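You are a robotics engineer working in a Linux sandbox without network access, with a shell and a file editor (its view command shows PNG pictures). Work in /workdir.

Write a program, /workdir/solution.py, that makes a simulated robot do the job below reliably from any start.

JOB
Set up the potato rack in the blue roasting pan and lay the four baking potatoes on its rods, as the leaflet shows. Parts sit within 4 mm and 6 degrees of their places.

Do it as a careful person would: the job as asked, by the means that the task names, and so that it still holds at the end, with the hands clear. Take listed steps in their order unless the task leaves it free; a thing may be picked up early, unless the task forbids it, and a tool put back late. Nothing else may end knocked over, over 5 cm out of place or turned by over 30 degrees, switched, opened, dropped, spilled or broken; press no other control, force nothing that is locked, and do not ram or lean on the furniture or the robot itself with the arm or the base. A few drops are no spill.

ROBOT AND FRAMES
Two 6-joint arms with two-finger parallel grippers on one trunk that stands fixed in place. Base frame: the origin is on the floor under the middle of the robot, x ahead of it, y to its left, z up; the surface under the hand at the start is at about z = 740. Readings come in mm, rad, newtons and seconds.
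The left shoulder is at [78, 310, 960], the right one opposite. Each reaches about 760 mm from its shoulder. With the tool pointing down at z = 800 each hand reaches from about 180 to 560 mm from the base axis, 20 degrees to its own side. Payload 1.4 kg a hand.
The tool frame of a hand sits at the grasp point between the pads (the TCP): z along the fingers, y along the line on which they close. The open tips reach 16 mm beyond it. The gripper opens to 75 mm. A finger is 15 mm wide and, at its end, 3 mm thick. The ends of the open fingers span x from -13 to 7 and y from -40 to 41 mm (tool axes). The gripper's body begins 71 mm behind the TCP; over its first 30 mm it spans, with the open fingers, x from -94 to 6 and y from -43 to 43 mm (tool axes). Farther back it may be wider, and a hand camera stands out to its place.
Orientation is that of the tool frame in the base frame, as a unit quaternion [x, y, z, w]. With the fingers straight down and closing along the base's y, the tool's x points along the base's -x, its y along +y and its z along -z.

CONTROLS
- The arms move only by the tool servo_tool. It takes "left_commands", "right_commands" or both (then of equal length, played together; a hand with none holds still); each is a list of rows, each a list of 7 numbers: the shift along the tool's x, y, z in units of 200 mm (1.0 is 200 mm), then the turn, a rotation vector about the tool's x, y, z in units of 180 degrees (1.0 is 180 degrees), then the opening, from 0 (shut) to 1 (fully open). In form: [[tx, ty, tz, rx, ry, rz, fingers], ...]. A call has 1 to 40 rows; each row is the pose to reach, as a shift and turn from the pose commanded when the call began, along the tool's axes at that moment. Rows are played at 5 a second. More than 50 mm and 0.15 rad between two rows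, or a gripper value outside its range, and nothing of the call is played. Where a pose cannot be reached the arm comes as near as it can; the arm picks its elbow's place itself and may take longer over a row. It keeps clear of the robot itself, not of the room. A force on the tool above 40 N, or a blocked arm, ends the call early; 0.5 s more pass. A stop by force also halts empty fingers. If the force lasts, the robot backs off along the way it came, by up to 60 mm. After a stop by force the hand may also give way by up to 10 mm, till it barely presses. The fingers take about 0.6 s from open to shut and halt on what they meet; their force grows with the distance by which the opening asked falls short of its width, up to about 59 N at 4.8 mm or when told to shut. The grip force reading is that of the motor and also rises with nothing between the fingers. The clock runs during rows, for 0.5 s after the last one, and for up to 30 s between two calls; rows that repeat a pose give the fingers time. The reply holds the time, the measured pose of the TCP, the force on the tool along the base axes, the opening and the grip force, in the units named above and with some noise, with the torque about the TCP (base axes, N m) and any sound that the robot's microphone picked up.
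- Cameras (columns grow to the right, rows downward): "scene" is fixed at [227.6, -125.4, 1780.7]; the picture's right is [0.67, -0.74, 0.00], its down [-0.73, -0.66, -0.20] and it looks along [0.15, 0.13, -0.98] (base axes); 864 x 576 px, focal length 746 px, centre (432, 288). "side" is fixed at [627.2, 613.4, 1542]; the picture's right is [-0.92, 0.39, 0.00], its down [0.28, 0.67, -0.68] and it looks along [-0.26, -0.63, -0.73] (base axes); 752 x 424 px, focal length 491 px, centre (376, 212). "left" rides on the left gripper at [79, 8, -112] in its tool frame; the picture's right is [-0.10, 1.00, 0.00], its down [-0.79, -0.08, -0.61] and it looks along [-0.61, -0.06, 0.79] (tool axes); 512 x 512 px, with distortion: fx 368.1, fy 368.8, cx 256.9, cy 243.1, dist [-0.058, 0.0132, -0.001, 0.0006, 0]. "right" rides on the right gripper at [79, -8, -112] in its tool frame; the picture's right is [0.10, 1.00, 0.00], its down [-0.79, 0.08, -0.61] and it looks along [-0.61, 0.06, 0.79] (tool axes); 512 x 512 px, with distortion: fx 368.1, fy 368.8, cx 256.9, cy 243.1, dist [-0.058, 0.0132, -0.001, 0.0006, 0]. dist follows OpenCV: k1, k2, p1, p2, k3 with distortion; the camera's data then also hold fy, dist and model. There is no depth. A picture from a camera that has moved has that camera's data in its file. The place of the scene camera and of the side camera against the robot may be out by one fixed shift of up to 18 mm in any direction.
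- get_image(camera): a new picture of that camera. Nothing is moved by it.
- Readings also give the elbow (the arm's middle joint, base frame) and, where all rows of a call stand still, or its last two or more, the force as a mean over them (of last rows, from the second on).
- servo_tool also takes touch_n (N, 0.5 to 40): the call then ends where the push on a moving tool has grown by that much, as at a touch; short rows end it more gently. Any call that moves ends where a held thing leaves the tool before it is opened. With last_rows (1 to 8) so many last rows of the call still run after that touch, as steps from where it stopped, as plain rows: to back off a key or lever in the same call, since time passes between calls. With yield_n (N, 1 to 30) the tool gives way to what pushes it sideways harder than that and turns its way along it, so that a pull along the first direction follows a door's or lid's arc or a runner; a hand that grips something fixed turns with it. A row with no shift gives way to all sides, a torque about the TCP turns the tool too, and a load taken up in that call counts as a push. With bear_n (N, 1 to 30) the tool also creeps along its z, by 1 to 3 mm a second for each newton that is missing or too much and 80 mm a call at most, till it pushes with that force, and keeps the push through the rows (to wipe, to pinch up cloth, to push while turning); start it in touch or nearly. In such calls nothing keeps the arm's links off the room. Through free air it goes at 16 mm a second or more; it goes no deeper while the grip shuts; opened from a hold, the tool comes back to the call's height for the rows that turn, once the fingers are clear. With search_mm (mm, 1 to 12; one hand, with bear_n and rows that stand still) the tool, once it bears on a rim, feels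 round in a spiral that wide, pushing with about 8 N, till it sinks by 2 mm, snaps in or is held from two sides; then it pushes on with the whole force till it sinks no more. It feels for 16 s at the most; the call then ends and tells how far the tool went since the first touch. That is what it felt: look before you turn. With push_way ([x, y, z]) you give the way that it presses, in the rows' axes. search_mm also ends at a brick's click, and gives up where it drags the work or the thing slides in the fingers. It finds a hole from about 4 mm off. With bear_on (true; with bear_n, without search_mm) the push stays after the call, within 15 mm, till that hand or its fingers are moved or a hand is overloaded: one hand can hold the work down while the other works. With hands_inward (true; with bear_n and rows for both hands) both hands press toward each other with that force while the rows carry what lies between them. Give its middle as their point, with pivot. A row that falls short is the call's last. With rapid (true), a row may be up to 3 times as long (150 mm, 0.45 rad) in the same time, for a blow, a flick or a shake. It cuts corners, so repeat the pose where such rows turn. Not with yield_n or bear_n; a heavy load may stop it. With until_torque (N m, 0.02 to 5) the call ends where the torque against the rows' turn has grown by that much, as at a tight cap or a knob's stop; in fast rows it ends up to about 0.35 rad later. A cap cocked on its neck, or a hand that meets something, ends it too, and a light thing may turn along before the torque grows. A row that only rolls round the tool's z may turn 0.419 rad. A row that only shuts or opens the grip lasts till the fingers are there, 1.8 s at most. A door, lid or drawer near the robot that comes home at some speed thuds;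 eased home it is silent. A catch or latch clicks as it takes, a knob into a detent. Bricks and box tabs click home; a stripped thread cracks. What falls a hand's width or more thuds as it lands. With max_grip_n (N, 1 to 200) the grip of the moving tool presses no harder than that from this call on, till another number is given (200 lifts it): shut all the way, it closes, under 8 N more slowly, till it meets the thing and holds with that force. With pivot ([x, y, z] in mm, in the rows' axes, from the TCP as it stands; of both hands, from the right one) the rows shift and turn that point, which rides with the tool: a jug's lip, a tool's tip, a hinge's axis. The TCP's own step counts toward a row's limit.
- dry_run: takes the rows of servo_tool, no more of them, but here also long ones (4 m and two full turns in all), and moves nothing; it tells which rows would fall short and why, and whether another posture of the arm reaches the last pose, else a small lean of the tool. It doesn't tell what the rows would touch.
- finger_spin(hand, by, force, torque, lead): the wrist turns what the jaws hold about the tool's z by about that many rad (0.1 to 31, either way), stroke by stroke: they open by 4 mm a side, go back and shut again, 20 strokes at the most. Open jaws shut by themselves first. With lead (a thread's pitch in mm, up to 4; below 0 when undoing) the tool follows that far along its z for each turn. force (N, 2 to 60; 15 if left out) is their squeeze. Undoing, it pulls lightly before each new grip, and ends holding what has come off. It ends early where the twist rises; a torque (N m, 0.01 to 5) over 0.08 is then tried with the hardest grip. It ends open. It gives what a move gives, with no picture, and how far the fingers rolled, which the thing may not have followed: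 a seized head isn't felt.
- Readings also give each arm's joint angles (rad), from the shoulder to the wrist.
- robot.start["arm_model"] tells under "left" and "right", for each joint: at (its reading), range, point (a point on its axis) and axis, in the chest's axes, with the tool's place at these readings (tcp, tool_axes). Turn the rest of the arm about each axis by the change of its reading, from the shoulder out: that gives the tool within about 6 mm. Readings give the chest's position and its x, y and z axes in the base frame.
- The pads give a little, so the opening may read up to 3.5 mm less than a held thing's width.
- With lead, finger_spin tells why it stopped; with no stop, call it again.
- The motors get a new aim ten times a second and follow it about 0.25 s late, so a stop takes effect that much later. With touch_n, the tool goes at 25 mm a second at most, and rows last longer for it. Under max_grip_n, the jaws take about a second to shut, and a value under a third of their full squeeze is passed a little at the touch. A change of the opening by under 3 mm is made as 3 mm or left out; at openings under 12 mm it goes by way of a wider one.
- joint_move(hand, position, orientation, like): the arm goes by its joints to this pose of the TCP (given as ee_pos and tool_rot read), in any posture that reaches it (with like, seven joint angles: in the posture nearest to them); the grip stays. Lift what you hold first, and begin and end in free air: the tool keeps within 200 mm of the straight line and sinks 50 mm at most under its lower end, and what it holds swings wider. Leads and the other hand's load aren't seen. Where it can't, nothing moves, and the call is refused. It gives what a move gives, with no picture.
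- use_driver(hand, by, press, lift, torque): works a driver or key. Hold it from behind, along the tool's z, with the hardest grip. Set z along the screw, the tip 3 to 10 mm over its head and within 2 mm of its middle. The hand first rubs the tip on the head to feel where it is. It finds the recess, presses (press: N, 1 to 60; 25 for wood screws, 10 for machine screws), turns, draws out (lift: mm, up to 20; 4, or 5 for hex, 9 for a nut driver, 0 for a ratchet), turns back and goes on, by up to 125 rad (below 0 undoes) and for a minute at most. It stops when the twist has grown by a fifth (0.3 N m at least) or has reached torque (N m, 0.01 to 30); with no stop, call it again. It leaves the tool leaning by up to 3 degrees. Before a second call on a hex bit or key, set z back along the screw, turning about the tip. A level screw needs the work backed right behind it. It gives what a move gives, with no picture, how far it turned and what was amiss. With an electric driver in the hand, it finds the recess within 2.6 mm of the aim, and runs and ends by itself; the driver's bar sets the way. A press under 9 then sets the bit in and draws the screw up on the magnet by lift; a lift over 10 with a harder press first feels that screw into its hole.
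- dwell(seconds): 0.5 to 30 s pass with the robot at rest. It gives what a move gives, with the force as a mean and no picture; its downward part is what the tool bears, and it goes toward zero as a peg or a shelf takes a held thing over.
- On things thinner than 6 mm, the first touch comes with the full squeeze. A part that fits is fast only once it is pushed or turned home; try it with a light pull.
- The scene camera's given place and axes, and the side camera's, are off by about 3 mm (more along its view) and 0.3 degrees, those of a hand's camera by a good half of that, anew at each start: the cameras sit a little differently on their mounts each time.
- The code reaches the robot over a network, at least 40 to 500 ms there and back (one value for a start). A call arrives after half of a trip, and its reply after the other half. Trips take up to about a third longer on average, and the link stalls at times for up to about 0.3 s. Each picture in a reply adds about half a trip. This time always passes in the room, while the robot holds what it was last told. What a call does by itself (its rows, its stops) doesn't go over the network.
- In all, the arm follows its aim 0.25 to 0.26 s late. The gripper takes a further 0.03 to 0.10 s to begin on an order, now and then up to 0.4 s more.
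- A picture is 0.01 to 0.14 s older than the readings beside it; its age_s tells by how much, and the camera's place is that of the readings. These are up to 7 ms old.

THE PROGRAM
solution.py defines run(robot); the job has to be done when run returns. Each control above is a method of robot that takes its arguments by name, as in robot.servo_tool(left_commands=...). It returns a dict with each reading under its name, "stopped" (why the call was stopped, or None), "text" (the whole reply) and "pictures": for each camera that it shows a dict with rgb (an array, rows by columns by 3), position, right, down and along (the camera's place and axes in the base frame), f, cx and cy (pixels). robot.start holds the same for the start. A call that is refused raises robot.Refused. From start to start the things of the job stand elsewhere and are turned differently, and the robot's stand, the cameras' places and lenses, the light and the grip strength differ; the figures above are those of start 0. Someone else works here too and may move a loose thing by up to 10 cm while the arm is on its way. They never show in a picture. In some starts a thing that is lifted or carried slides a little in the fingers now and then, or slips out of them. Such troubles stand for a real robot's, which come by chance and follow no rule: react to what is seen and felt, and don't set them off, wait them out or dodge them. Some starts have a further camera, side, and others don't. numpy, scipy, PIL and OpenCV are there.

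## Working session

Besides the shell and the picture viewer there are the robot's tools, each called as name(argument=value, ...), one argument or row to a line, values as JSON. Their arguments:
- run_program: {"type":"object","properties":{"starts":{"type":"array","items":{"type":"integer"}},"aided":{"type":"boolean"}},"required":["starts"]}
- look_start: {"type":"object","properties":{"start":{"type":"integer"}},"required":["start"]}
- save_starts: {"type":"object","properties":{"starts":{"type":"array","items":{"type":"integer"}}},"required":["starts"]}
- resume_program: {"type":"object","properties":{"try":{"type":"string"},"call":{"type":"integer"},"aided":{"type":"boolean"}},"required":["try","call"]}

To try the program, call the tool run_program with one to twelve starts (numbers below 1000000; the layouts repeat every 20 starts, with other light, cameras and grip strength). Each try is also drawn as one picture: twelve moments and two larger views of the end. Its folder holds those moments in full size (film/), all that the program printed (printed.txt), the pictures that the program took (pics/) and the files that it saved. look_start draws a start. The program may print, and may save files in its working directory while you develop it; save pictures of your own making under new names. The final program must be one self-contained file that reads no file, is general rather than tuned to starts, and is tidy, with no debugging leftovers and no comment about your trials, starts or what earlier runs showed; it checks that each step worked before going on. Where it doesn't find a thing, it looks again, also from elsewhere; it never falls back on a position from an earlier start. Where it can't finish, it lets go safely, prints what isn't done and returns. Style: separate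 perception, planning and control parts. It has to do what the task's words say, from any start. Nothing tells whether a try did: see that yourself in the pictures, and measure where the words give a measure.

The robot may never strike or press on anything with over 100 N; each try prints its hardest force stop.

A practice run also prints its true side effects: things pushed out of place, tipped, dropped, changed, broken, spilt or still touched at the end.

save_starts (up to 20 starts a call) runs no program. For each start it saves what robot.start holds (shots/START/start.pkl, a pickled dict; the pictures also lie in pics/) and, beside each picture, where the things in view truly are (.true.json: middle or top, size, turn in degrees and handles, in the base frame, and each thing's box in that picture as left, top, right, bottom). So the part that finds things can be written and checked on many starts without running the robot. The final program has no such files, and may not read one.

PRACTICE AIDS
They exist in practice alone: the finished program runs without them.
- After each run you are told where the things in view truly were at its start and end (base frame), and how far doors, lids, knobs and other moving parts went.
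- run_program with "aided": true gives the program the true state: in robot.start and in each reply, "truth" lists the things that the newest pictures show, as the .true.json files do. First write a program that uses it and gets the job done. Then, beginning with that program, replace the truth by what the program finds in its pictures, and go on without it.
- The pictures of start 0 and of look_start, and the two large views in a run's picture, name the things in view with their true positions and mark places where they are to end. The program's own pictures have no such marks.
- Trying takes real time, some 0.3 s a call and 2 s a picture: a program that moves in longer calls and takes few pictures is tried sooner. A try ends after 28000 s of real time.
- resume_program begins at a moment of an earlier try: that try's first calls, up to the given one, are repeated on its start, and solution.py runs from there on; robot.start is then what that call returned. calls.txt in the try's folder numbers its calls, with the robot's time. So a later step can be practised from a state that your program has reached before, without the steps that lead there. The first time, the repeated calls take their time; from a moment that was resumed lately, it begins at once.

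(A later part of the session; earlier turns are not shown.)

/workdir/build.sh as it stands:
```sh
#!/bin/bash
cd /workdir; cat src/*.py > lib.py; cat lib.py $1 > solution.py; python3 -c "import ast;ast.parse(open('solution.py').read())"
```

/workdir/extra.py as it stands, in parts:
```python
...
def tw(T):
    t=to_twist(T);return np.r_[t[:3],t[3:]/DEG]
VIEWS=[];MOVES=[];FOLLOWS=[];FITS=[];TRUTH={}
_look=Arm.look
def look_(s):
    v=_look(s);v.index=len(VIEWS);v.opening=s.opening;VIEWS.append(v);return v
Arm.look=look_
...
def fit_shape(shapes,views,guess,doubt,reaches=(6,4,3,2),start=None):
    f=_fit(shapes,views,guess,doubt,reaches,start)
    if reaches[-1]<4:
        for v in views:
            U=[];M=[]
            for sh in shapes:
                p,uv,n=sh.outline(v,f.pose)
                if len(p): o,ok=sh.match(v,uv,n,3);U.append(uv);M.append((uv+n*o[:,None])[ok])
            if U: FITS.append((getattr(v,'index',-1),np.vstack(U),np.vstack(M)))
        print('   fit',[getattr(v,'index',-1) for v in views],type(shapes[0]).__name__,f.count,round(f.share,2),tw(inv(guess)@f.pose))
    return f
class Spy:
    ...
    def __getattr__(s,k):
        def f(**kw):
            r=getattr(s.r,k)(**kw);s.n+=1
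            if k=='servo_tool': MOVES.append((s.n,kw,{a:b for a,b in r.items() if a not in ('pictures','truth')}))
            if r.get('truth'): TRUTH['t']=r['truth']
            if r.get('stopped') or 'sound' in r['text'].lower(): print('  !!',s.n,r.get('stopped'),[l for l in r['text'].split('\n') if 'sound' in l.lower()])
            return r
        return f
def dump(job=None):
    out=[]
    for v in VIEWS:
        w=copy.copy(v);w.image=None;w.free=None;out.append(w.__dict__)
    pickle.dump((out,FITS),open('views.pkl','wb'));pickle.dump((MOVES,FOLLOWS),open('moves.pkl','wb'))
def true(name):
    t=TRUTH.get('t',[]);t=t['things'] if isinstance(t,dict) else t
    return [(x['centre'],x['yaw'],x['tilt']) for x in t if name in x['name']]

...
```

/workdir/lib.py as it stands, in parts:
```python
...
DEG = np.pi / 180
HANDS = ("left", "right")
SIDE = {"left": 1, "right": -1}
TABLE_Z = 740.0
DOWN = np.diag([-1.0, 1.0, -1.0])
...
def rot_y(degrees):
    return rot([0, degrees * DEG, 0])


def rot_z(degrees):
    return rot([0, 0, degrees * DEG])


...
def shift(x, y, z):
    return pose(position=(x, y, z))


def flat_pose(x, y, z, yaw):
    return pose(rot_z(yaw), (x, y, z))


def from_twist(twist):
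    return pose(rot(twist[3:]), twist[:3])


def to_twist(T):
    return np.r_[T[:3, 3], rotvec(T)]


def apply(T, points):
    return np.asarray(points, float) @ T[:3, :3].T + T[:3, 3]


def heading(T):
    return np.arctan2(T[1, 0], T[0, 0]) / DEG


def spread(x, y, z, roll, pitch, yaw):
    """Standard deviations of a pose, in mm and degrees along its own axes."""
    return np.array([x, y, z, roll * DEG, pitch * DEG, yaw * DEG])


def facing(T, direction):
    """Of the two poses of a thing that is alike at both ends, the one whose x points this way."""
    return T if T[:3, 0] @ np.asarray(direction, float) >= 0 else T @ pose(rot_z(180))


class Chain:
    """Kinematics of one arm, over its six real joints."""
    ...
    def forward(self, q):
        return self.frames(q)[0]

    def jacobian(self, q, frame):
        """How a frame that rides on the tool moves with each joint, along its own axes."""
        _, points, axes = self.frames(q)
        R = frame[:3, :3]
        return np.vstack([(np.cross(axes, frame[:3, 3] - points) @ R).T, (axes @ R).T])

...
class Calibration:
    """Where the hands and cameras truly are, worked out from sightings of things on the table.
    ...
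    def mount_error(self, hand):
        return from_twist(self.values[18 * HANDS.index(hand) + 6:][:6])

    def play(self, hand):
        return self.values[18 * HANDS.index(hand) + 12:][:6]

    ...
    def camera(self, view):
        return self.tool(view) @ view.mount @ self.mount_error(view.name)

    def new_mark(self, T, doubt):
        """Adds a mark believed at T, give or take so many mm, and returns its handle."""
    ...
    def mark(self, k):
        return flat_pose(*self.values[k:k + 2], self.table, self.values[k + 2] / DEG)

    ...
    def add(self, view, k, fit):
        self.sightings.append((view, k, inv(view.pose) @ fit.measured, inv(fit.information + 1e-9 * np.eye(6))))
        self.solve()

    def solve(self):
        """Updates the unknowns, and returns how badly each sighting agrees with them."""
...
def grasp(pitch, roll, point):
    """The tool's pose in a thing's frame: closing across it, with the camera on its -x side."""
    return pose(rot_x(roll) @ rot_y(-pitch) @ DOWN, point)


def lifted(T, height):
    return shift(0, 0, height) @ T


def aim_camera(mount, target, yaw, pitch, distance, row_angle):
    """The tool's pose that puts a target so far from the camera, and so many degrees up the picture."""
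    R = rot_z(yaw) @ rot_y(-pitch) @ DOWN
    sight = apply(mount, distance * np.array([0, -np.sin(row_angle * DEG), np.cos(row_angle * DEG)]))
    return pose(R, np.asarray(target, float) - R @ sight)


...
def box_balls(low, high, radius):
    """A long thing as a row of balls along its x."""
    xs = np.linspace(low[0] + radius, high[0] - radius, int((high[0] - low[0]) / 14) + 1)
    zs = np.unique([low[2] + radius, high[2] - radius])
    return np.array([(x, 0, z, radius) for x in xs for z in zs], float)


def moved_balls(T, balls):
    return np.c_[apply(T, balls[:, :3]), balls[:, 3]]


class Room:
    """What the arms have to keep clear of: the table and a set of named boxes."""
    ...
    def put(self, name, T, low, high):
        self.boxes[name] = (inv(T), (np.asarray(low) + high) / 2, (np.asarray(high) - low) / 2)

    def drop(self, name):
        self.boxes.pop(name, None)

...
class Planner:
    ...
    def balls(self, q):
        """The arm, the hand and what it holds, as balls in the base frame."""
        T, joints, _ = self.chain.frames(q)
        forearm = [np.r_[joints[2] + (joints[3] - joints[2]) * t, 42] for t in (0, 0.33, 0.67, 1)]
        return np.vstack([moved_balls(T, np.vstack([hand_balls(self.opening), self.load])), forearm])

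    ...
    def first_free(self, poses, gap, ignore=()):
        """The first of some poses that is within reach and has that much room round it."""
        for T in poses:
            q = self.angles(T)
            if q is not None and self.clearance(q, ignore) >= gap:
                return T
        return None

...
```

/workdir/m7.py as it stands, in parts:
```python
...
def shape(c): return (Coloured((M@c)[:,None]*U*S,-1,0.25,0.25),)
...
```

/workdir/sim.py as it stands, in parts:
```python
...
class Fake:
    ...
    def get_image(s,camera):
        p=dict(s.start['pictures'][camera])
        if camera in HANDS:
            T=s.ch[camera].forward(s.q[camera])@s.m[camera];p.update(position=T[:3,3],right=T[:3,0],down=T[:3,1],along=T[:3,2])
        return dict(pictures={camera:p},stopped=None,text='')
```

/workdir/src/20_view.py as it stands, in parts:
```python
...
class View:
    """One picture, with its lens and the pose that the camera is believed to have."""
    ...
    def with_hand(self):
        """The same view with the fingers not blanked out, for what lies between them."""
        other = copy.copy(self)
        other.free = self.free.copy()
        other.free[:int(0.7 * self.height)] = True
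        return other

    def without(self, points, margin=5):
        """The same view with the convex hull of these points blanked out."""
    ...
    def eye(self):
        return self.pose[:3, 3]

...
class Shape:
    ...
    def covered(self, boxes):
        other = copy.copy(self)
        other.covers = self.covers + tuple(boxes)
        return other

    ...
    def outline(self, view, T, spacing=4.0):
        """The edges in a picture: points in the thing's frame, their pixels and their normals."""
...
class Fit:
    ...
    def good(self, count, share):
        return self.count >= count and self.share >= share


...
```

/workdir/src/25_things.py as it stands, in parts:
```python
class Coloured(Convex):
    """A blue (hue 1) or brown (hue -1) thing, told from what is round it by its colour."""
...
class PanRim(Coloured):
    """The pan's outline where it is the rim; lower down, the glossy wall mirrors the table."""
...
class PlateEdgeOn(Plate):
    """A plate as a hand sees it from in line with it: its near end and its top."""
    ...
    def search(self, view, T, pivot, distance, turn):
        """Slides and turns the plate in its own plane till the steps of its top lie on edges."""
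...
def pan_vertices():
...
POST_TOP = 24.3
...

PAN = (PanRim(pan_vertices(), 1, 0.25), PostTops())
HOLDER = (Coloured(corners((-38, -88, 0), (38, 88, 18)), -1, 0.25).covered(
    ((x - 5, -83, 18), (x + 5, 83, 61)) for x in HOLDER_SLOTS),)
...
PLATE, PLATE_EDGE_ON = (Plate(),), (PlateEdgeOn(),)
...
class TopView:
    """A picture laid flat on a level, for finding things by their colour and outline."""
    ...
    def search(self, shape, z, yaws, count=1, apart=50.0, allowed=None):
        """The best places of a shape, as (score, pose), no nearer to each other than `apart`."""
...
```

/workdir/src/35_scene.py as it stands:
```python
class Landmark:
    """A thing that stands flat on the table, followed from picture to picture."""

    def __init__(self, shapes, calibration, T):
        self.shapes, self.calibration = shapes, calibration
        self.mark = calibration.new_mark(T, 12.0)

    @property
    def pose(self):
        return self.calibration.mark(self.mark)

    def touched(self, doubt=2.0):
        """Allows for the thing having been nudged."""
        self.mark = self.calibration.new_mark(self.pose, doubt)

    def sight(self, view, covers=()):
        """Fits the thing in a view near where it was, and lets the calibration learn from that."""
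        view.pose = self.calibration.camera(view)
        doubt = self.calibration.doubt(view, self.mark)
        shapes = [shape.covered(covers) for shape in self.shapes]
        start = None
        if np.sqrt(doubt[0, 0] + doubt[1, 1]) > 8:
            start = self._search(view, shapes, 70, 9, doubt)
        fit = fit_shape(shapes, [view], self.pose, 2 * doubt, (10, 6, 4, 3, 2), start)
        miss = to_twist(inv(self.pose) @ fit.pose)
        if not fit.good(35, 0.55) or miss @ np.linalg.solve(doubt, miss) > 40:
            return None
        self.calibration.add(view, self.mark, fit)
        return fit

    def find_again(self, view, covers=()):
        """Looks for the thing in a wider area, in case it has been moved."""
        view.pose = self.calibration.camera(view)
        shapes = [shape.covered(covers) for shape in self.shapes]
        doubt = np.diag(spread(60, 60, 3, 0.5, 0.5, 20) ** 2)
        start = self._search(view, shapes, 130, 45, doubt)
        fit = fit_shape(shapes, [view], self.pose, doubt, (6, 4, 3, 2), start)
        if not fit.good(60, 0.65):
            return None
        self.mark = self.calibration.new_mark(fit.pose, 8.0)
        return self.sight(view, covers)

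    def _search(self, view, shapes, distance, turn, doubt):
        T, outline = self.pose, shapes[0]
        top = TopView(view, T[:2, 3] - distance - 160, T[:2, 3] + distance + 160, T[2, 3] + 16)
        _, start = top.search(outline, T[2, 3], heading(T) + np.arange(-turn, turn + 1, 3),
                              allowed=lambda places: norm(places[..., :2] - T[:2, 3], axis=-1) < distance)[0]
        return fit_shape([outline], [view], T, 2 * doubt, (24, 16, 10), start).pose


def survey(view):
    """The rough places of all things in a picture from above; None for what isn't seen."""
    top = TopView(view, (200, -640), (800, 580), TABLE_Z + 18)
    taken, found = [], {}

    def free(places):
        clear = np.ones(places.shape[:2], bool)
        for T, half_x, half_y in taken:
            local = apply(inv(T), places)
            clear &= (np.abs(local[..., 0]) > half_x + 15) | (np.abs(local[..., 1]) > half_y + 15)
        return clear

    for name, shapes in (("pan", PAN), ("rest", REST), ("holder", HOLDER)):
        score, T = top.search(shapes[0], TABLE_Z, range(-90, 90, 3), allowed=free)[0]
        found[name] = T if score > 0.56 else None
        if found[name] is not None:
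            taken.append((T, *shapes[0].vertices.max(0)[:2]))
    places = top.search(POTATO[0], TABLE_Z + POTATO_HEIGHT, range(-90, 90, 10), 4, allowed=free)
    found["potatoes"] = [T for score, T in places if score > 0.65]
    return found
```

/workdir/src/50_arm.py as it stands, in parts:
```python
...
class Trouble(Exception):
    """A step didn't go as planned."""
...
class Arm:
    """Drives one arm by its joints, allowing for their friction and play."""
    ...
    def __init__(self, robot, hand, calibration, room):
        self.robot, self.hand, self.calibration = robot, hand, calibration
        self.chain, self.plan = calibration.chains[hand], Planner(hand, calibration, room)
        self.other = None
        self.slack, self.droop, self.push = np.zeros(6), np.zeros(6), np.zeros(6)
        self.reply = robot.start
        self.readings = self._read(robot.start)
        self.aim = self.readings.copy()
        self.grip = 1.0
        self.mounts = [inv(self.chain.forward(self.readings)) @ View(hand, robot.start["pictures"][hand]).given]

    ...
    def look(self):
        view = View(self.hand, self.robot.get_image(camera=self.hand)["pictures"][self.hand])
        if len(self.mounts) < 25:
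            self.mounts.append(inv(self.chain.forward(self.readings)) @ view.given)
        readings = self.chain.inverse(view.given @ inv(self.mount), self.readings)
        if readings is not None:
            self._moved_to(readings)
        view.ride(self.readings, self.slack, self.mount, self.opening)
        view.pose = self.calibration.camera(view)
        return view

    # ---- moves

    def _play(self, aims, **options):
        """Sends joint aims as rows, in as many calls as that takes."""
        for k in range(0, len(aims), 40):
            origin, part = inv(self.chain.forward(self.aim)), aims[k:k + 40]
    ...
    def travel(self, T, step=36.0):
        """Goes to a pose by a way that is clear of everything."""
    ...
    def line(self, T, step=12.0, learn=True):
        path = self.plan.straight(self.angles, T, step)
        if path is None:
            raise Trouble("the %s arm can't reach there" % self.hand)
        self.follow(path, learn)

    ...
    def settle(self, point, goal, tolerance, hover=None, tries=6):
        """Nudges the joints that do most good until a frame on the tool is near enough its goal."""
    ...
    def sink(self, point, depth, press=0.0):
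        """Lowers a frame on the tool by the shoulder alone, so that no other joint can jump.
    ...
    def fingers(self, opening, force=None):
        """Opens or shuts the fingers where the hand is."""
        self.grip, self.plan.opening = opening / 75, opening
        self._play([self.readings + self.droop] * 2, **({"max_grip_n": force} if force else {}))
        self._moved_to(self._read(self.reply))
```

View /workdir/v/a.png

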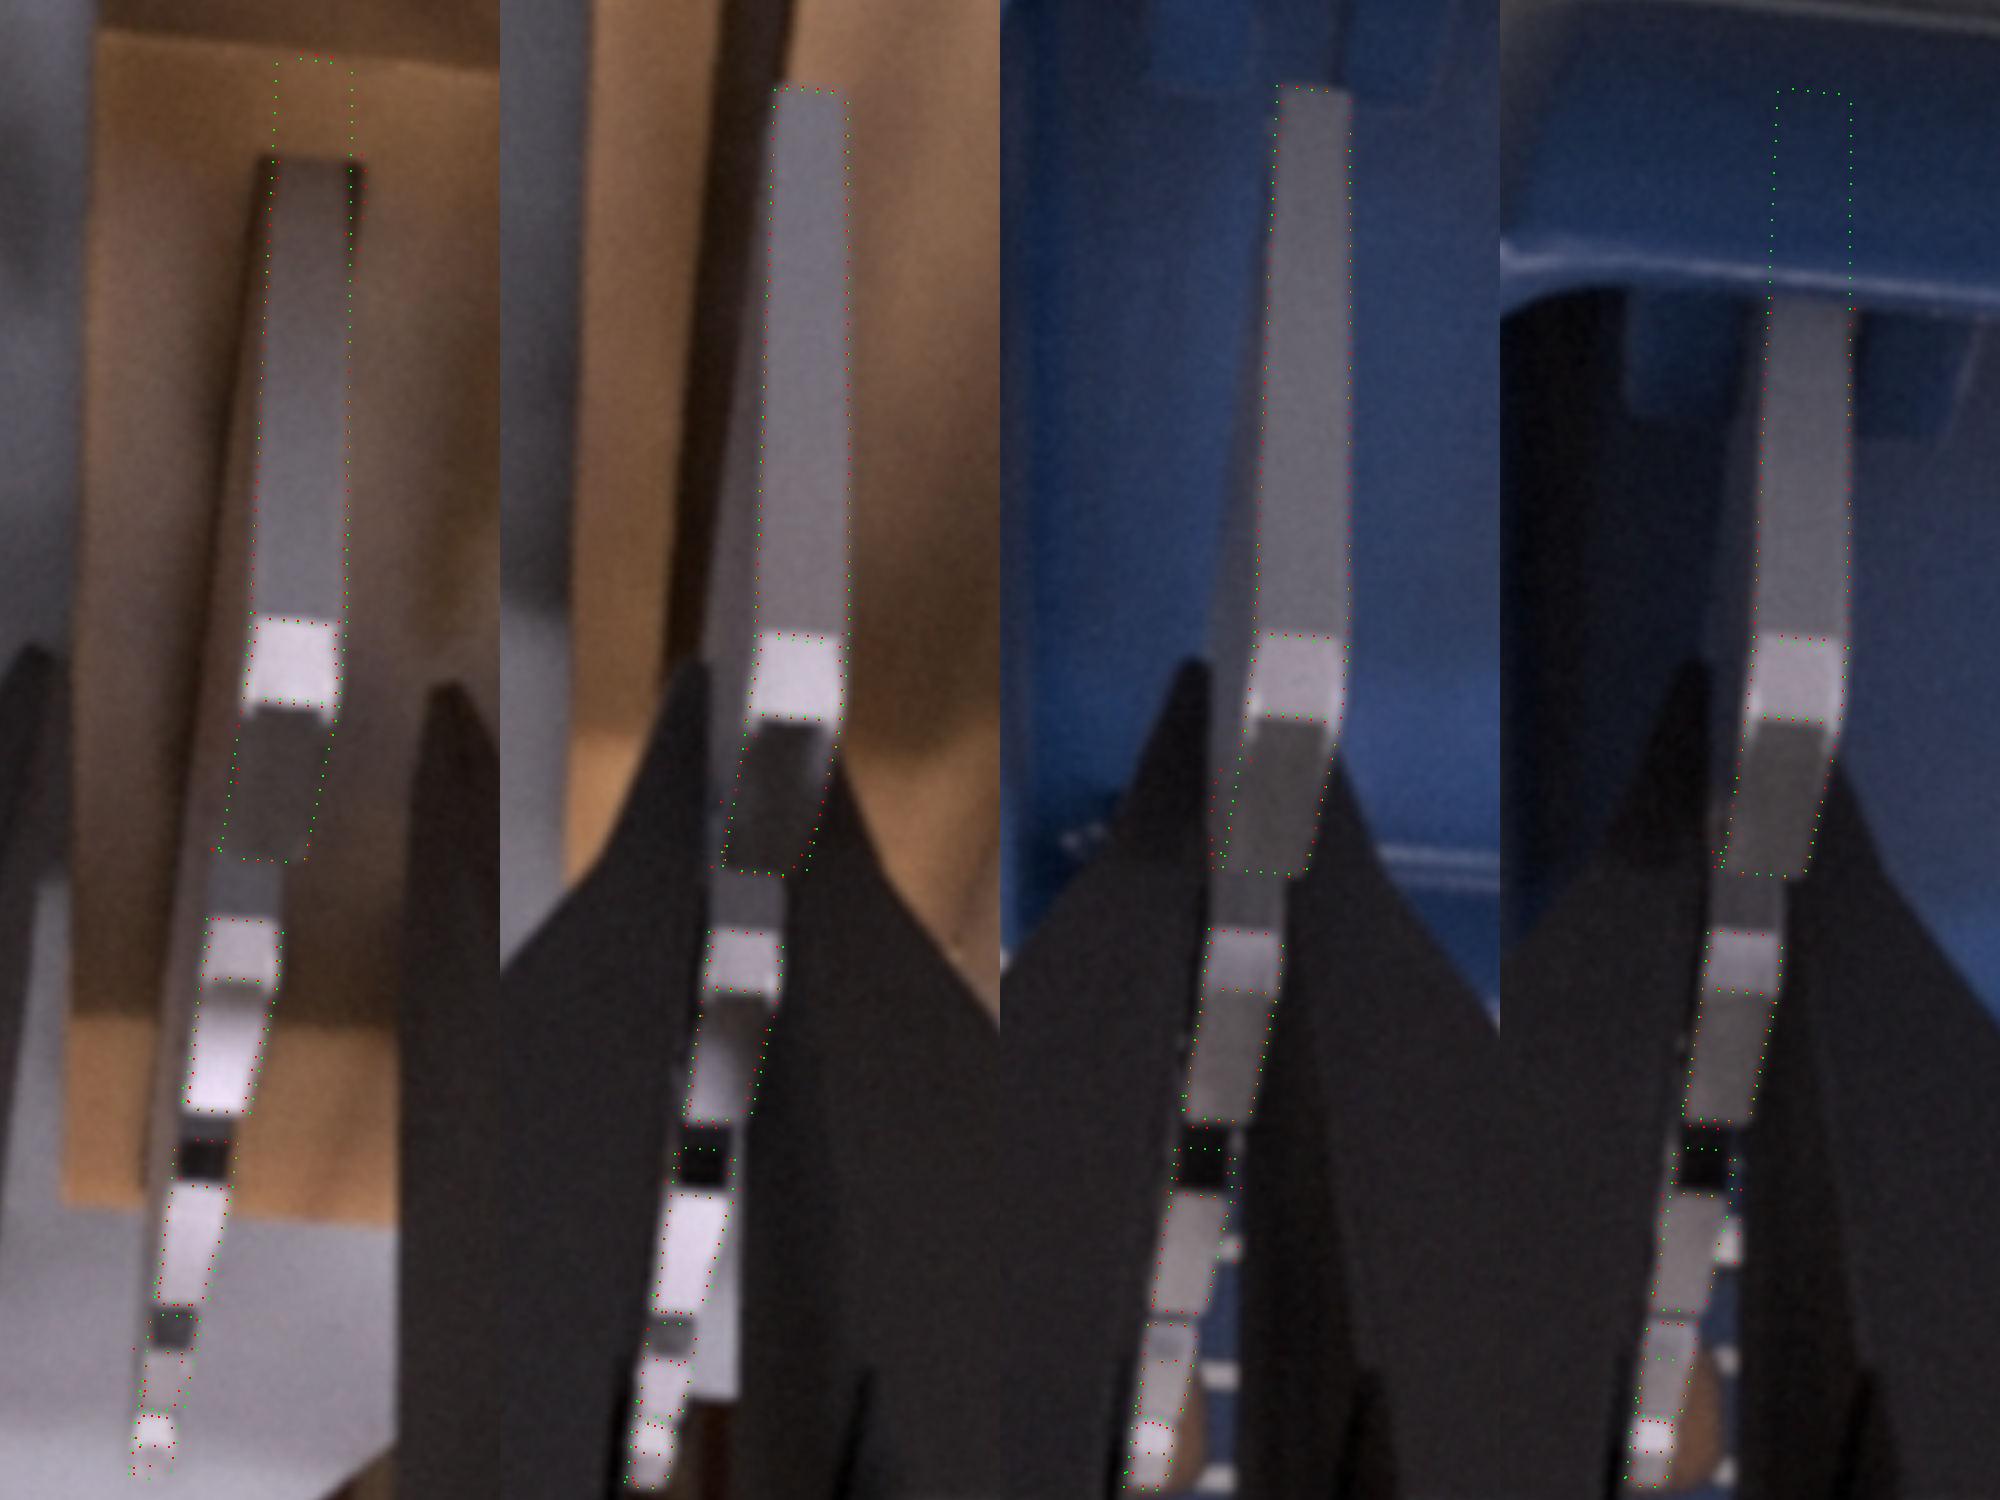

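```bash
cd /workdir
python3 - <<'E'
s=open('src/35_scene.py').read()
b=s.index('def survey')
s='''class Landmark:
    """A thing that stands flat on the table, followed from picture to picture."""

    def __init__(self, outline, shapes, calibration, T):
        self.outline, self.shapes, self.calibration = outline, shapes, calibration
        self.mark = calibration.new_mark(T, 12.0)

    @property
    def pose(self):
        return self.calibration.mark(self.mark)

    def touched(self, doubt=1.5):
        """Allows for the thing having been nudged."""
        self.mark = self.calibration.new_mark(self.pose, doubt)

    def moved_to(self, T):
        self.mark = self.calibration.new_mark(T, 8.0)

    def sight(self, view, covers=()):
        """Fits the thing in a view near where it was, and lets the calibration learn from that.

        Returns its pose as this view has it, or None if it isn't there.
        """
        view.pose = self.calibration.camera(view)
        doubt = self.calibration.doubt(view, self.mark)
        shapes = [shape.covered(covers) for shape in self.shapes]
        starts, least = [self.pose], (35, 0.55)
        if np.sqrt(doubt[0, 0] + doubt[1, 1]) > 8:
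            offsets = np.random.default_rng(0).multivariate_normal(np.zeros(6), doubt / 3, 6)
            starts += [self._search(view, 60, 9)] + [self.pose @ from_twist(offset) for offset in offsets]
            starts = [fit_shape([self.outline.covered(covers)], [view], self.pose, doubt, (30, 24, 16, 10, 6), T).pose
                      for T in starts]
            least = (55, 0.7)
        fit = max((fit_shape(shapes, [view], self.pose, 2 * doubt, (10, 6, 4, 3, 2), T) for T in starts),
                  key=lambda fit: fit.count)
        miss = to_twist(inv(self.pose) @ fit.pose)
        if not fit.good(*least) or miss @ np.linalg.solve(doubt, miss) > 40:
            return None
        self.calibration.add(view, self.mark, fit)
        return self.calibration.camera(view) @ inv(view.pose) @ fit.pose

    def find_again(self, view, covers=()):
        """Looks for the thing in a wider area, in case it has been moved."""
        view.pose = self.calibration.camera(view)
        start, doubt = self._search(view, 130, 45), spread(10, 10, 2, 0.4, 0.4, 5)
        T = fit_shape([self.outline.covered(covers)], [view], start, doubt, (24, 16, 10, 6)).pose
        fit = fit_shape([shape.covered(covers) for shape in self.shapes], [view], start, doubt, (10, 6, 4, 3, 2), T)
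        if not fit.good(60, 0.7):
            return None
        self.mark = self.calibration.new_mark(fit.pose, 4.0)
        return self.sight(view, covers)

    def _search(self, view, distance, turn):
        T = self.pose
        top = TopView(view, T[:2, 3] - distance - 160, T[:2, 3] + distance + 160, T[2, 3] + 16)
        return top.search(self.outline, T[2, 3], heading(T) + np.arange(-turn, turn + 1, 3),
                          allowed=lambda places: norm(places[..., :2] - T[:2, 3], axis=-1) < distance)[0][1]


'''+s[b:]
open('src/35_scene.py','w').write(s)
s=open('src/25_things.py').read()
s=s.replace("PAN = (PanRim(","PAN_OUTLINE = Coloured(pan_vertices(), 1, 0.25)\nPAN = (PanRim(")
open('src/25_things.py','w').write(s)
s=open('src/50_arm.py').read()
s=s.replace("""        view.pose = self.calibration.camera(view)
        return view
""","""        view.pose = self.calibration.camera(view)
        return view

    def hold(self, held, balls=np.zeros((0, 4))):
        \"\"\"Notes the pose of a part in the tool's frame, or with None that the hand is empty.\"\"\"
        self.held = held
        self.plan.load = balls if held is None else moved_balls(held, balls)
""").replace("self.other = None","self.other = self.held = None")
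open('src/50_arm.py','w').write(s)
E
cat > src/60_job.py <<'E'
# ======================================================================================
# THE JOB
# ======================================================================================

PAN_FLOOR = 3.5
PLATE_GRIP = (-38, 0, 36)
PLATE_BALLS = box_balls((-80, 0, 0), (80, 0, 52), 3)
NEAR_CORNER, FAR_CORNER = shift(-76, 0, 0), shift(76, 0, 0)


class Job:
    def __init__(self, robot):
        self.robot = robot
        self.calibration = Calibration({hand: Chain(robot.start, hand) for hand in HANDS})
        self.room = Room()
        self.arms = {hand: Arm(robot, hand, self.calibration, self.room) for hand in HANDS}
        self.arms["left"].other, self.arms["right"].other = self.arms["right"], self.arms["left"]
        self.rack = []
        self.scene_shift = np.eye(4)

    def overview(self):
        view = View("scene", self.robot.get_image(camera="scene")["pictures"]["scene"])
        view.pose = self.scene_shift @ view.given
        return view

    def park(self, arm):
        arm.travel(pose(DOWN, (280, 440 * SIDE[arm.hand], 960)))

    def find_things(self):
        self.room.put("unknown", shift(0, 0, TABLE_Z), (300, -700, 0), (800, 500, 100))
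        for arm in self.arms.values():
            arm.fingers(0)
            self.park(arm)
        self.room.drop("unknown")
        self.first = self.overview()
        found = survey(self.first)
        self.pan = Landmark(PAN_OUTLINE, PAN, self.calibration, found["pan"])
        self.holder = Landmark(HOLDER[0], HOLDER, self.calibration, found["holder"])
        self.rest, self.potatoes = found["rest"], found["potatoes"]
        self.room.put("leaflet", shift(self.pan.pose[0, 3] + 100, self.pan.pose[1, 3], TABLE_Z) @ pose(rot_y(30)),
                      (0, -240, 0), (100, 240, 320))
        self.room.put("others", shift(0, self.rest[1, 3] - 130, TABLE_Z), (330, -400, 0), (800, 0, 120))
        self.update_room()
        for arm in self.arms.values():
            self.calibrate(arm)
            self.park(arm)
        moved = (self.pan.pose - found["pan"] + self.holder.pose - found["holder"])[:2, 3] / 2
        self.scene_shift = shift(*moved, 0)
        self.rest, self.potatoes = self.scene_shift @ self.rest, [self.scene_shift @ T for T in self.potatoes]
        self.update_room()

    def update_room(self):
        self.room.put("pan", self.pan.pose, (-85, -135, 0), (85, 135, 28))
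        self.room.put("holder", self.holder.pose, (-38, -88, 0), (38, 88, 58))
        self.room.put("rest", self.rest, (-122, -66, 0), (122, 66, 30))
        for k, (low, high) in enumerate(self.rack):
            self.room.put("rack %d" % k, self.pan.pose, low, high)
        for k, T in enumerate(self.potatoes):
            self.room.put("potato %d" % k, T, (-44, -27, -20), (44, 27, 21))

    def look_at(self, arm, target, yaw, pitch, distance, row_angle, gap=25.0):
        """Takes a picture of a point from as near to the given way as the arm can."""
        arm.plan.other_arm = arm.other.plan.balls(arm.other.angles)
        changes = sorted(itertools.product((0, 12, -12, 25, -25, 45, -45), (0, 8, -8, 16, -16, 26), (0, -25, 30, 60)),
                         key=lambda c: abs(c[0]) / 15 + abs(c[1]) / 8 + abs(c[2]) / 25)
        T = arm.plan.first_free((aim_camera(arm.mount, target, yaw + a, pitch + b, distance + c, row_angle)
                                 for a, b, c in changes), gap)
        if T is None:
            raise Trouble("the %s arm has no place to look from" % arm.hand)
        arm.travel(T)
        return arm.look()

    def calibrate(self, arm):
        """Looks at the pan and the holder from several sides, coming nearer as the arm's errors become known."""
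        ways = [(20, 0, 330, 0.1), (55, 5, 310, 0.25), (90, 15, 280, 0.4), (25, 25, 240, 0.1),
                (0, 5, 330, 0.1), (40, 15, 300, 0.1), (70, 5, 330, 0.2), (10, 20, 280, 0.1)]
        seen = 0
        for yaw, pitch, distance, share in ways:
            target = (1 - share) * self.pan.pose[:3, 3] + share * self.holder.pose[:3, 3] + [0, 0, 20]
            view = self.look_at(arm, target, -SIDE[arm.hand] * yaw, pitch, distance, 12, (70, 50, 40, 35)[seen])
            if self.pan.sight(view) is not None or self.pan.find_again(view) is not None:
                self.holder.sight(view)
                self.update_room()
                seen += 1
            if seen == 4:
                return
        raise Trouble("the %s hand's camera doesn't find the pan" % arm.hand)

    # ---- plates

    def track_plate(self, arm, view, distance=10, turn=10):
        """Finds how the plate sits in the fingers."""
        view, tool = view.with_hand(), self.calibration.tool(view)
        view.pose = self.calibration.camera(view)
        T = PLATE_EDGE_ON[0].search(view, tool @ arm.held, PLATE_GRIP, distance, turn)
        fit = fit_shape(PLATE_EDGE_ON, [view], T, spread(1, 0.7, 1, 0.3, 1, 0.3), (3, 2, 2))
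        if not fit.good(100, 0.6):
            raise Trouble("the plate isn't where the fingers took it")
        arm.hold(inv(tool) @ fit.pose, PLATE_BALLS)

    def take_plate(self, arm, slot, seat):
        source = shift(slot, 0, 6) @ pose(rot_z(-90 * SIDE[arm.hand]))
        for pitch in (20, 23, 26, 30, 34):
            grip = grasp(pitch, 0, PLATE_GRIP)
            angles = [arm.plan.angles(lifted(T @ grip, 45)) for T in (self.pan.pose @ seat, self.holder.pose @ source)]
            if all(q is not None and q[2] > 58 * DEG for q in angles):
                break
        arm.fingers(30)
        arm.travel(lifted(self.holder.pose @ source @ grip, 55))
        holder = self.holder.sight(arm.look())
        if holder is None:
            raise Trouble("the holder isn't where it was")
        arm.line(holder @ source @ grip)
        arm.settle(inv(grip), holder @ source, spread(2, 1, 2, 1, 1, 0.7))
        arm.fingers(0, 200)
        if arm.opening < 2.5:
            raise Trouble("the fingers missed the plate")
        arm.hold(inv(grip), PLATE_BALLS)
        self.holder.touched()
        arm.line(lifted(arm.tool, 50))
        self.track_plate(arm, arm.look())

    def hover(self, arm, point, goal, height):
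        """Brings a frame on the tool to where the shoulder's turn will sink it onto the goal."""
        q = arm.plan.angles(goal @ inv(point), 0.01, arm.angles)
        if q is None:
            raise Trouble("the %s arm can't reach there" % arm.hand)
        q[1] += height / (goal[2, :3] @ arm.chain.jacobian(q, goal)[:3, 1])
        arm.line(arm.chain.forward(q))

    def see_slot(self, arm):
        view = arm.look()
        self.track_plate(arm, view)
        pan = self.pan.sight(view.without(apply(arm.tool @ arm.held, PLATE[0].vertices)), self.rack)
        if pan is None:
            raise Trouble("the pan isn't where it was")
        return pan

    def insert_plate(self, arm, seat):
        """Lowers the plate's near corner into its slot, then the far one."""
        arm.travel(lifted(self.pan.pose @ seat @ inv(arm.held), 60))
        pan, tolerance = self.see_slot(arm), spread(1.2, 0.35, 4, 1.2, 0.7, 0.2)
        for aside, yaw in ((0, 0), (0, 0), (0, 0.45), (0, -0.45), (0.8, 0), (-0.8, 0), (0, 0.9), (0, -0.9)):
            entry = seat @ shift(2, aside, POST_TOP - PAN_FLOOR) @ NEAR_CORNER @ pose(rot_z(yaw) @ rot_y(-4.5))
            self.hover(arm, arm.held @ NEAR_CORNER, pan @ entry, 10)
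            for _ in range(6):
                pan = self.see_slot(arm)
                if np.abs(arm.miss(arm.held @ NEAR_CORNER, pan @ entry, tolerance, 10)[0]).max() < 1.3:
                    break
                arm.settle(arm.held @ NEAR_CORNER, pan @ entry, tolerance, 10)
            note('aligned',_,tw(inv(pan@seat)@arm.tool@arm.held@shift(0,0,26)),rel_true('notched',arm))
            self.pan.touched()
            if self.sink_plate(arm, pan):
                break
            arm.line(lifted(arm.tool, 25), 6, False)
        else:
            raise Trouble("the plate doesn't go into its slots")
        arm.line(pan @ seat @ shift(0, 0, -2) @ inv(arm.held), 4, False)
        note('seated',tw(inv(pan@seat)@arm.tool@arm.held),arm.reply[arm.hand+'_contact_force'])
        arm.fingers(22)
        arm.hold(None)
        arm.line(lifted(arm.tool, 45))
        arm.look()
        note('left',rel_true('notched',arm))
        y = seat[1, 3]
        self.rack.append(((-81, y - 4, 0), (81, y + 4, 56)))
        self.update_room()

    def sink_plate(self, arm, pan):
        """Sinks the plate till both corners are between their posts; False if it comes to rest on them."""
        def height():
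            return max((inv(pan) @ arm.tool @ arm.held @ corner)[2, 3] for corner in (NEAR_CORNER, FAR_CORNER))

        for press in (0, 2, 5, 9):
            before = height()
            if before < POST_TOP - 4:
                return True
            came = arm.sink(arm.held @ FAR_CORNER, min(before - POST_TOP + 7, 16), press)
            note('  sunk',round(came,1),round(height(),1),arm.reply[arm.hand+'_contact_force'])
            if press and came < 1.5:
                break
        return height() < POST_TOP - 4

    def set_plates(self):
        for hand, slot in (("right", 24), ("left", -24)):
            arm, seat = self.arms[hand], shift(0, 110 * SIDE[hand], PAN_FLOOR)
            self.take_plate(arm, slot, seat)
            self.insert_plate(arm, seat)
            arm.fingers(0)
            self.park(arm)


E
python3 - <<'E'
s=open('dbg.py').read()
s=s.replace("        print('   fit',","        LOG.append(fmt('   fit',").replace("tw(inv(guess)@f.pose))\n","tw(inv(guess)@f.pose)))\n")
s=s.replace("def dump(job=None):","""LOG=[]
def fmt(*a): return ' '.join(str(x) for x in a)
def note(*a): LOG.append(fmt(*a))
def say(*a): note(*a);print(*a)
def rel_true(name,arm):
    p=true('pan');t=true(name)
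    if not p or not t: return None
    P=flat_pose(*p[0][0][:2],740,p[0][1]+90);c,y,tilt=min(t,key=lambda x:norm(np.array(x[0])-arm.tool[:3,3]))
    return 'TRUE',apply(inv(P),c),round((y-p[0][1]-90+45)%90-45),tilt,'pan',p[0][0][:2],p[0][1]
def dump(job=None):
    open('log.txt','w').write('\\n'.join(LOG))""")
s=s.replace("print('  !!'","say('  !!'").replace("[l for l in r['text'].split('\\n') if 'sound' in l.lower()]","[l for l in r['text'].split('\\n') if 'sound' in l.lower() or 'hear' in l.lower()]")
s=s.replace("            if r.get('truth'): TRUTH['t']=r['truth']","""            if r.get('truth'):
                TRUTH['t']=r['truth'];TRUTHS.append((s.n,r['truth']))""").replace("TRUTH={}","TRUTH={};TRUTHS=[]").replace("pickle.dump((MOVES,FOLLOWS)","pickle.dump(TRUTHS,open('truths.pkl','wb'));pickle.dump((MOVES,FOLLOWS)")
s=s.replace("v.index=len(VIEWS);","v.index=len(VIEWS);v.truth=TRUTH.get('t');")
open('dbg.py','w').write(s)
E
cat > e1.py <<'E'
import traceback
def run(robot):
    robot=Spy(robot);job=Job(robot)
    try:
        job.find_things()
        note('chi',job.calibration.solve(),'pan',tw(job.pan.pose),true('pan'))
        for h in HANDS: note('offsets',h,job.calibration.offsets(h)/DEG,tw(job.calibration.mount_error(h)),job.calibration.play(h)/DEG)
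        job.set_plates();say('plates done')
        arm=job.arms['right'];R=facing(job.rest,(1,0,0));arm.fingers(26)
        job.look_at(arm,R[:3,3]+[0,0,20],heading(R),5,300,12);note('rest view',len(VIEWS)-1,tw(R))
        for y in (49.5,-16.5):
            arm.travel(lifted(R@shift(0,y,22)@grasp(30,0,(-46,0,5)),50));arm.look()
        job.park(arm);arm=job.arms['left'];arm.fingers(75)
        for T in job.potatoes:
            T=facing(T,(1,0,0))
            G=arm.plan.first_free([lifted(T@grasp(b,0,(0,0,6)),60) for b in (15,20,25,30,35,40,45)],10)
            if G is not None: arm.travel(G);arm.look();note('potato view',len(VIEWS)-1,tw(T))
        job.park(arm)
    except Trouble as e: say('TROUBLE',e)
    except Exception: say(traceback.format_exc())
    finally: dump()
E
cat dbg.py e1.py > extra.py; ./build.sh extra.py
```

```text
(no output)
```

run_program(
  starts=[0,1,2,3,4,5],
  aided=true,
)

```text
start 0: the program ran to its end; ended at 149 s after 91 calls; force stops 0; side effects: none; picture: runs/011_start0/film.png
truly, at the start (base frame, mm): roasting pan middle [535.0, -57.0, 754.0], turned -91.0 degrees; notched plate middle [350.0, -19.0, 772.0], turned -103.0 degrees; notched plate middle [396.0, -30.0, 772.0], turned -103.0 degrees; rack rod middle [490.0, -260.0, 762.0], turned -16.0 degrees; rack rod middle [481.0, -291.0, 762.0], turned -16.0 degrees; rack rod middle [472.0, -323.0, 762.0], turned -16.0 degrees; rack rod middle [464.0, -355.0, 762.0], turned -16.0 degrees; baking potato middle [434.0, 140.0, 760.0], turned -6.0 degrees; baking potato middle [436.0, 238.0, 760.0], turned 175.0 degrees; baking potato middle [561.0, 150.0, 760.0], turned -178.0 degrees; baking potato middle [560.0, 228.0, 760.0], turned 7.0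 degrees; plate holder middle [373.0, -25.0, 749.0], turned -103.0 degrees; rod rest middle [477.0, -308.0, 751.0], turned -106.0 degrees; ricing disc middle [480.0, -500.0, 761.0], turned -90.0 degrees; spacer sleeve middle [380.0, -530.0, 761.0], turned -90.0 degrees; disc rest middle [480.0, -500.0, 750.0], turned -90.0 degrees
truly, at the end (base frame, mm): roasting pan middle [535.0, -57.0, 754.0], turned -91.0 degrees; notched plate middle [536.0, 53.0, 770.0], turned -1.0 degrees; notched plate middle [532.0, -167.0, 770.0], turned 178.0 degrees; rack rod middle [490.0, -260.0, 762.0], turned -16.0 degrees; rack rod middle [481.0, -291.0, 762.0], turned -16.0 degrees; rack rod middle [472.0, -323.0, 762.0], turned -16.0 degrees; rack rod middle [464.0, -355.0, 762.0], turned -16.0 degrees; baking potato middle [434.0, 140.0, 760.0], turned -6.0 degrees; baking potato middle [436.0, 238.0, 760.0], turned 175.0 degrees; baking potato middle [561.0, 150.0, 760.0], turned -178.0 degrees; baking potato middle [560.0, 228.0, 760.0], turned 7.0 degrees; spacer sleeve middle [380.0, -530.0, 761.0], turned -90.0 degrees; spacer sleeve middle [380.0, -600.0, 761.0], turned -90.0 degrees; ricing disc middle [480.0, -500.0, 761.0], turned -90.0 degrees; disc rest middle [480.0, -500.0, 750.0], turned -90.0 degrees; rod rest middle [477.0, -308.0, 751.0], turned -106.0 degrees
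plates done

start 1: the program ran to its end; ended at 147 s after 96 calls; force stops 0; side effects: none; picture: runs/011_start1/film.png
truly, at the start (base frame, mm): roasting pan middle [585.0, 0.0, 754.0], turned -90.0 degrees; notched plate middle [394.0, 27.0, 772.0], turned -80.0 degrees; notched plate middle [441.0, 35.0, 772.0], turned -80.0 degrees; rack rod middle [490.0, -190.0, 762.0], turned 11.0 degrees; rack rod middle [496.0, -223.0, 762.0], turned 11.0 degrees; rack rod middle [502.0, -255.0, 762.0], turned 11.0 degrees; rack rod middle [508.0, -287.0, 762.0], turned 11.0 degrees; baking potato middle [484.0, 190.0, 760.0], turned -6.0 degrees; baking potato middle [486.0, 288.0, 760.0], turned 175.0 degrees; baking potato middle [611.0, 200.0, 760.0], turned -178.0 degrees; baking potato middle [610.0, 278.0, 760.0], turned 7.0 degrees; spacer sleeve middle [430.0, -480.0, 761.0], turned -90.0 degrees; spacer sleeve middle [430.0, -550.0, 761.0], turned -90.0 degrees; ricing disc middle [530.0, -450.0, 761.0], turned -90.0 degrees; disc rest middle [530.0, -450.0, 750.0], turned -90.0 degrees; press plunger middle [530.0, -550.0, 797.0], turned -90.0 degrees
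truly, at the end (base frame, mm): roasting pan middle [585.0, 0.0, 754.0], turned -90.0 degrees; notched plate middle [585.0, 110.0, 770.0], turned 0.0 degrees; notched plate middle [584.0, -110.0, 770.0], turned 180.0 degrees; rack rod middle [490.0, -190.0, 762.0], turned 11.0 degrees; rack rod middle [496.0, -223.0, 762.0], turned 11.0 degrees; rack rod middle [502.0, -255.0, 762.0], turned 11.0 degrees; rack rod middle [508.0, -287.0, 762.0], turned 11.0 degrees; baking potato middle [484.0, 190.0, 760.0], turned -6.0 degrees; baking potato middle [486.0, 288.0, 760.0], turned 175.0 degrees; baking potato middle [611.0, 200.0, 760.0], turned -178.0 degrees; baking potato middle [610.0, 278.0, 760.0], turned 7.0 degrees; spacer sleeve middle [430.0, -480.0, 761.0], turned -90.0 degrees; spacer sleeve middle [430.0, -550.0, 761.0], turned -90.0 degrees; ricing disc middle [530.0, -450.0, 761.0], turned -90.0 degrees; disc rest middle [530.0, -450.0, 750.0], turned -90.0 degrees; press plunger middle [530.0, -550.0, 797.0], turned -90.0 degrees
plates done

start 2: the program ran to its end; ended at 144 s after 94 calls; force stops 0; side effects: none; picture: runs/011_start2/film.png
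truly, at the start (base frame, mm): roasting pan middle [567.0, -14.0, 754.0], turned -91.0 degrees; notched plate middle [373.0, 32.0, 772.0], turned -93.0 degrees; notched plate middle [421.0, 30.0, 772.0], turned -93.0 degrees; rack rod middle [518.0, -225.0, 762.0], turned 4.0 degrees; rack rod middle [521.0, -258.0, 762.0], turned 4.0 degrees; rack rod middle [523.0, -291.0, 762.0], turned 4.0 degrees; rack rod middle [525.0, -324.0, 762.0], turned 4.0 degrees; baking potato middle [484.0, 190.0, 760.0], turned -6.0 degrees; baking potato middle [486.0, 288.0, 760.0], turned 175.0 degrees; baking potato middle [611.0, 200.0, 760.0], turned -178.0 degrees; baking potato middle [610.0, 278.0, 760.0], turned 7.0 degrees; spacer sleeve middle [430.0, -480.0, 761.0], turned -90.0 degrees; spacer sleeve middle [430.0, -550.0, 761.0], turned -90.0 degrees; plate holder middle [397.0, 31.0, 749.0], turned -93.0 degrees; ricing disc middle [530.0, -450.0, 761.0], turned -90.0 degrees; disc rest middle [530.0, -450.0, 750.0], turned -90.0 degrees
truly, at the end (base frame, mm): roasting pan middle [567.0, -14.0, 754.0], turned -91.0 degrees; notched plate middle [569.0, 96.0, 770.0], turned -1.0 degrees; notched plate middle [564.0, -125.0, 770.0], turned 179.0 degrees; rack rod middle [518.0, -225.0, 762.0], turned 4.0 degrees; rack rod middle [521.0, -258.0, 762.0], turned 4.0 degrees; rack rod middle [523.0, -291.0, 762.0], turned 4.0 degrees; rack rod middle [525.0, -324.0, 762.0], turned 4.0 degrees; baking potato middle [484.0, 190.0, 760.0], turned -6.0 degrees; baking potato middle [486.0, 288.0, 760.0], turned 175.0 degrees; baking potato middle [611.0, 200.0, 760.0], turned -178.0 degrees; baking potato middle [610.0, 278.0, 760.0], turned 7.0 degrees; spacer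 sleeve middle [430.0, -480.0, 761.0], turned -90.0 degrees; spacer sleeve middle [430.0, -550.0, 761.0], turned -90.0 degrees; ricing disc middle [530.0, -450.0, 761.0], turned -90.0 degrees; disc rest middle [530.0, -450.0, 750.0], turned -90.0 degrees; press plunger middle [530.0, -550.0, 797.0], turned -90.0 degrees
plates done

start 3: the program ran to its end; ended at 158 s after 85 calls; force stops 0; side effects: none; picture: runs/011_start3/film.png
truly, at the start (base frame, mm): roasting pan middle [535.0, 0.0, 754.0], turned -90.0 degrees; notched plate middle [331.0, -12.0, 772.0], turned -96.0 degrees; notched plate middle [379.0, -17.0, 772.0], turned -96.0 degrees; rack rod middle [453.0, -218.0, 762.0], turned -8.0 degrees; rack rod middle [448.0, -251.0, 762.0], turned -8.0 degrees; rack rod middle [443.0, -284.0, 762.0], turned -8.0 degrees; rack rod middle [438.0, -316.0, 762.0], turned -8.0 degrees; baking potato middle [434.0, 190.0, 760.0], turned -6.0 degrees; baking potato middle [436.0, 288.0, 760.0], turned 175.0 degrees; baking potato middle [561.0, 200.0, 760.0], turned -178.0 degrees; baking potato middle [560.0, 278.0, 760.0], turned 7.0 degrees; plate holder middle [355.0, -15.0, 749.0], turned -96.0 degrees; rod rest middle [445.0, -268.0, 751.0], turned -98.0 degrees; spacer sleeve middle [380.0, -480.0, 761.0], turned -90.0 degrees; ricing disc middle [480.0, -450.0, 761.0], turned -90.0 degrees; disc rest middle [480.0, -450.0, 750.0], turned -90.0 degrees
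truly, at the end (base frame, mm): roasting pan middle [535.0, 0.0, 754.0], turned -90.0 degrees; notched plate middle [534.0, 110.0, 770.0], turned 0.0 degrees; notched plate middle [535.0, -110.0, 770.0], turned -180.0 degrees; rack rod middle [453.0, -218.0, 762.0], turned -8.0 degrees; rack rod middle [448.0, -251.0, 762.0], turned -8.0 degrees; rack rod middle [443.0, -284.0, 762.0], turned -8.0 degrees; rack rod middle [438.0, -316.0, 762.0], turned -8.0 degrees; baking potato middle [434.0, 190.0, 760.0], turned -6.0 degrees; baking potato middle [436.0, 288.0, 760.0], turned 175.0 degrees; baking potato middle [561.0, 200.0, 760.0], turned -178.0 degrees; baking potato middle [560.0, 278.0, 760.0], turned 7.0 degrees; spacer sleeve middle [380.0, -480.0, 761.0], turned -90.0 degrees; spacer sleeve middle [380.0, -550.0, 761.0], turned -90.0 degrees; ricing disc middle [480.0, -450.0, 761.0], turned -90.0 degrees; disc rest middle [480.0, -450.0, 750.0], turned -90.0 degrees; press plunger middle [480.0, -550.0, 797.0], turned -90.0 degrees
plates done

start 4: the program ran to its end; ended at 156 s after 87 calls; force stops 0; side effects: none; picture: runs/011_start4/film.png
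truly, at the start (base frame, mm): roasting pan middle [564.0, -57.0, 754.0], turned -93.0 degrees; notched plate middle [390.0, -11.0, 772.0], turned -92.0 degrees; notched plate middle [438.0, -13.0, 772.0], turned -92.0 degrees; rack rod middle [539.0, -283.0, 762.0], turned -12.0 degrees; rack rod middle [532.0, -315.0, 762.0], turned -12.0 degrees; rack rod middle [525.0, -347.0, 762.0], turned -12.0 degrees; rack rod middle [518.0, -380.0, 762.0], turned -12.0 degrees; baking potato middle [484.0, 140.0, 760.0], turned -6.0 degrees; baking potato middle [486.0, 238.0, 760.0], turned 175.0 degrees; baking potato middle [611.0, 150.0, 760.0], turned -178.0 degrees; baking potato middle [610.0, 228.0, 760.0], turned 7.0 degrees; spacer sleeve middle [430.0, -530.0, 761.0], turned -90.0 degrees; spacer sleeve middle [430.0, -600.0, 761.0], turned -90.0 degrees; ricing disc middle [530.0, -500.0, 761.0], turned -90.0 degrees; press plunger middle [530.0, -600.0, 797.0], turned -90.0 degrees; disc rest middle [530.0, -500.0, 750.0], turned -90.0 degrees
truly, at the end (base frame, mm): roasting pan middle [564.0, -57.0, 754.0], turned -93.0 degrees; notched plate middle [569.0, 53.0, 770.0], turned -3.0 degrees; notched plate middle [559.0, -167.0, 770.0], turned 177.0 degrees; rack rod middle [539.0, -283.0, 762.0], turned -12.0 degrees; rack rod middle [532.0, -315.0, 762.0], turned -12.0 degrees; rack rod middle [525.0, -347.0, 762.0], turned -12.0 degrees; rack rod middle [518.0, -380.0, 762.0], turned -12.0 degrees; baking potato middle [484.0, 140.0, 760.0], turned -6.0 degrees; baking potato middle [486.0, 238.0, 760.0], turned 175.0 degrees; baking potato middle [611.0, 150.0, 760.0], turned -178.0 degrees; baking potato middle [610.0, 228.0, 760.0], turned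 7.0 degrees; spacer sleeve middle [430.0, -530.0, 761.0], turned -90.0 degrees; spacer sleeve middle [430.0, -600.0, 761.0], turned -90.0 degrees; ricing disc middle [530.0, -500.0, 761.0], turned -90.0 degrees; disc rest middle [530.0, -500.0, 750.0], turned -90.0 degrees; rod rest middle [528.0, -332.0, 751.0], turned -102.0 degrees
plates done

start 5: the program ran to its end; ended at 150 s after 94 calls; force stops 0; side effects: none; picture: runs/011_start5/film.png
truly, at the start (base frame, mm): roasting pan middle [585.0, -50.0, 754.0], turned -90.0 degrees; notched plate middle [370.0, -16.0, 772.0], turned -89.0 degrees; notched plate middle [418.0, -16.0, 772.0], turned -89.0 degrees; rack rod middle [490.0, -261.0, 762.0], turned -2.0 degrees; rack rod middle [489.0, -294.0, 762.0], turned -2.0 degrees; rack rod middle [487.0, -327.0, 762.0], turned -2.0 degrees; rack rod middle [486.0, -360.0, 762.0], turned -2.0 degrees; baking potato middle [484.0, 140.0, 760.0], turned -6.0 degrees; baking potato middle [486.0, 238.0, 760.0], turned 175.0 degrees; baking potato middle [611.0, 150.0, 760.0], turned -178.0 degrees; baking potato middle [610.0, 228.0, 760.0], turned 7.0 degrees; spacer sleeve middle [430.0, -530.0, 761.0], turned -90.0 degrees; spacer sleeve middle [430.0, -600.0, 761.0], turned -90.0 degrees; ricing disc middle [530.0, -500.0, 761.0], turned -90.0 degrees; disc rest middle [530.0, -500.0, 750.0], turned -90.0 degrees; rod rest middle [488.0, -311.0, 751.0], turned -92.0 degrees
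truly, at the end (base frame, mm): roasting pan middle [585.0, -50.0, 754.0], turned -90.0 degrees; notched plate middle [584.0, 60.0, 770.0], turned 0.0 degrees; notched plate middle [584.0, -160.0, 770.0], turned 180.0 degrees; rack rod middle [490.0, -261.0, 762.0], turned -2.0 degrees; rack rod middle [489.0, -294.0, 762.0], turned -2.0 degrees; rack rod middle [487.0, -327.0, 762.0], turned -2.0 degrees; rack rod middle [486.0, -360.0, 762.0], turned -2.0 degrees; baking potato middle [484.0, 140.0, 760.0], turned -6.0 degrees; baking potato middle [486.0, 238.0, 760.0], turned 175.0 degrees; baking potato middle [611.0, 150.0, 760.0], turned -178.0 degrees; baking potato middle [610.0, 228.0, 760.0], turned 7.0 degrees; spacer sleeve middle [430.0, -530.0, 761.0], turned -90.0 degrees; spacer sleeve middle [430.0, -600.0, 761.0], turned -90.0 degrees; rod rest middle [488.0, -311.0, 751.0], turned -92.0 degrees; ricing disc middle [530.0, -500.0, 761.0], turned -90.0 degrees; disc rest middle [530.0, -500.0, 750.0], turned -90.0 degrees
plates done
```

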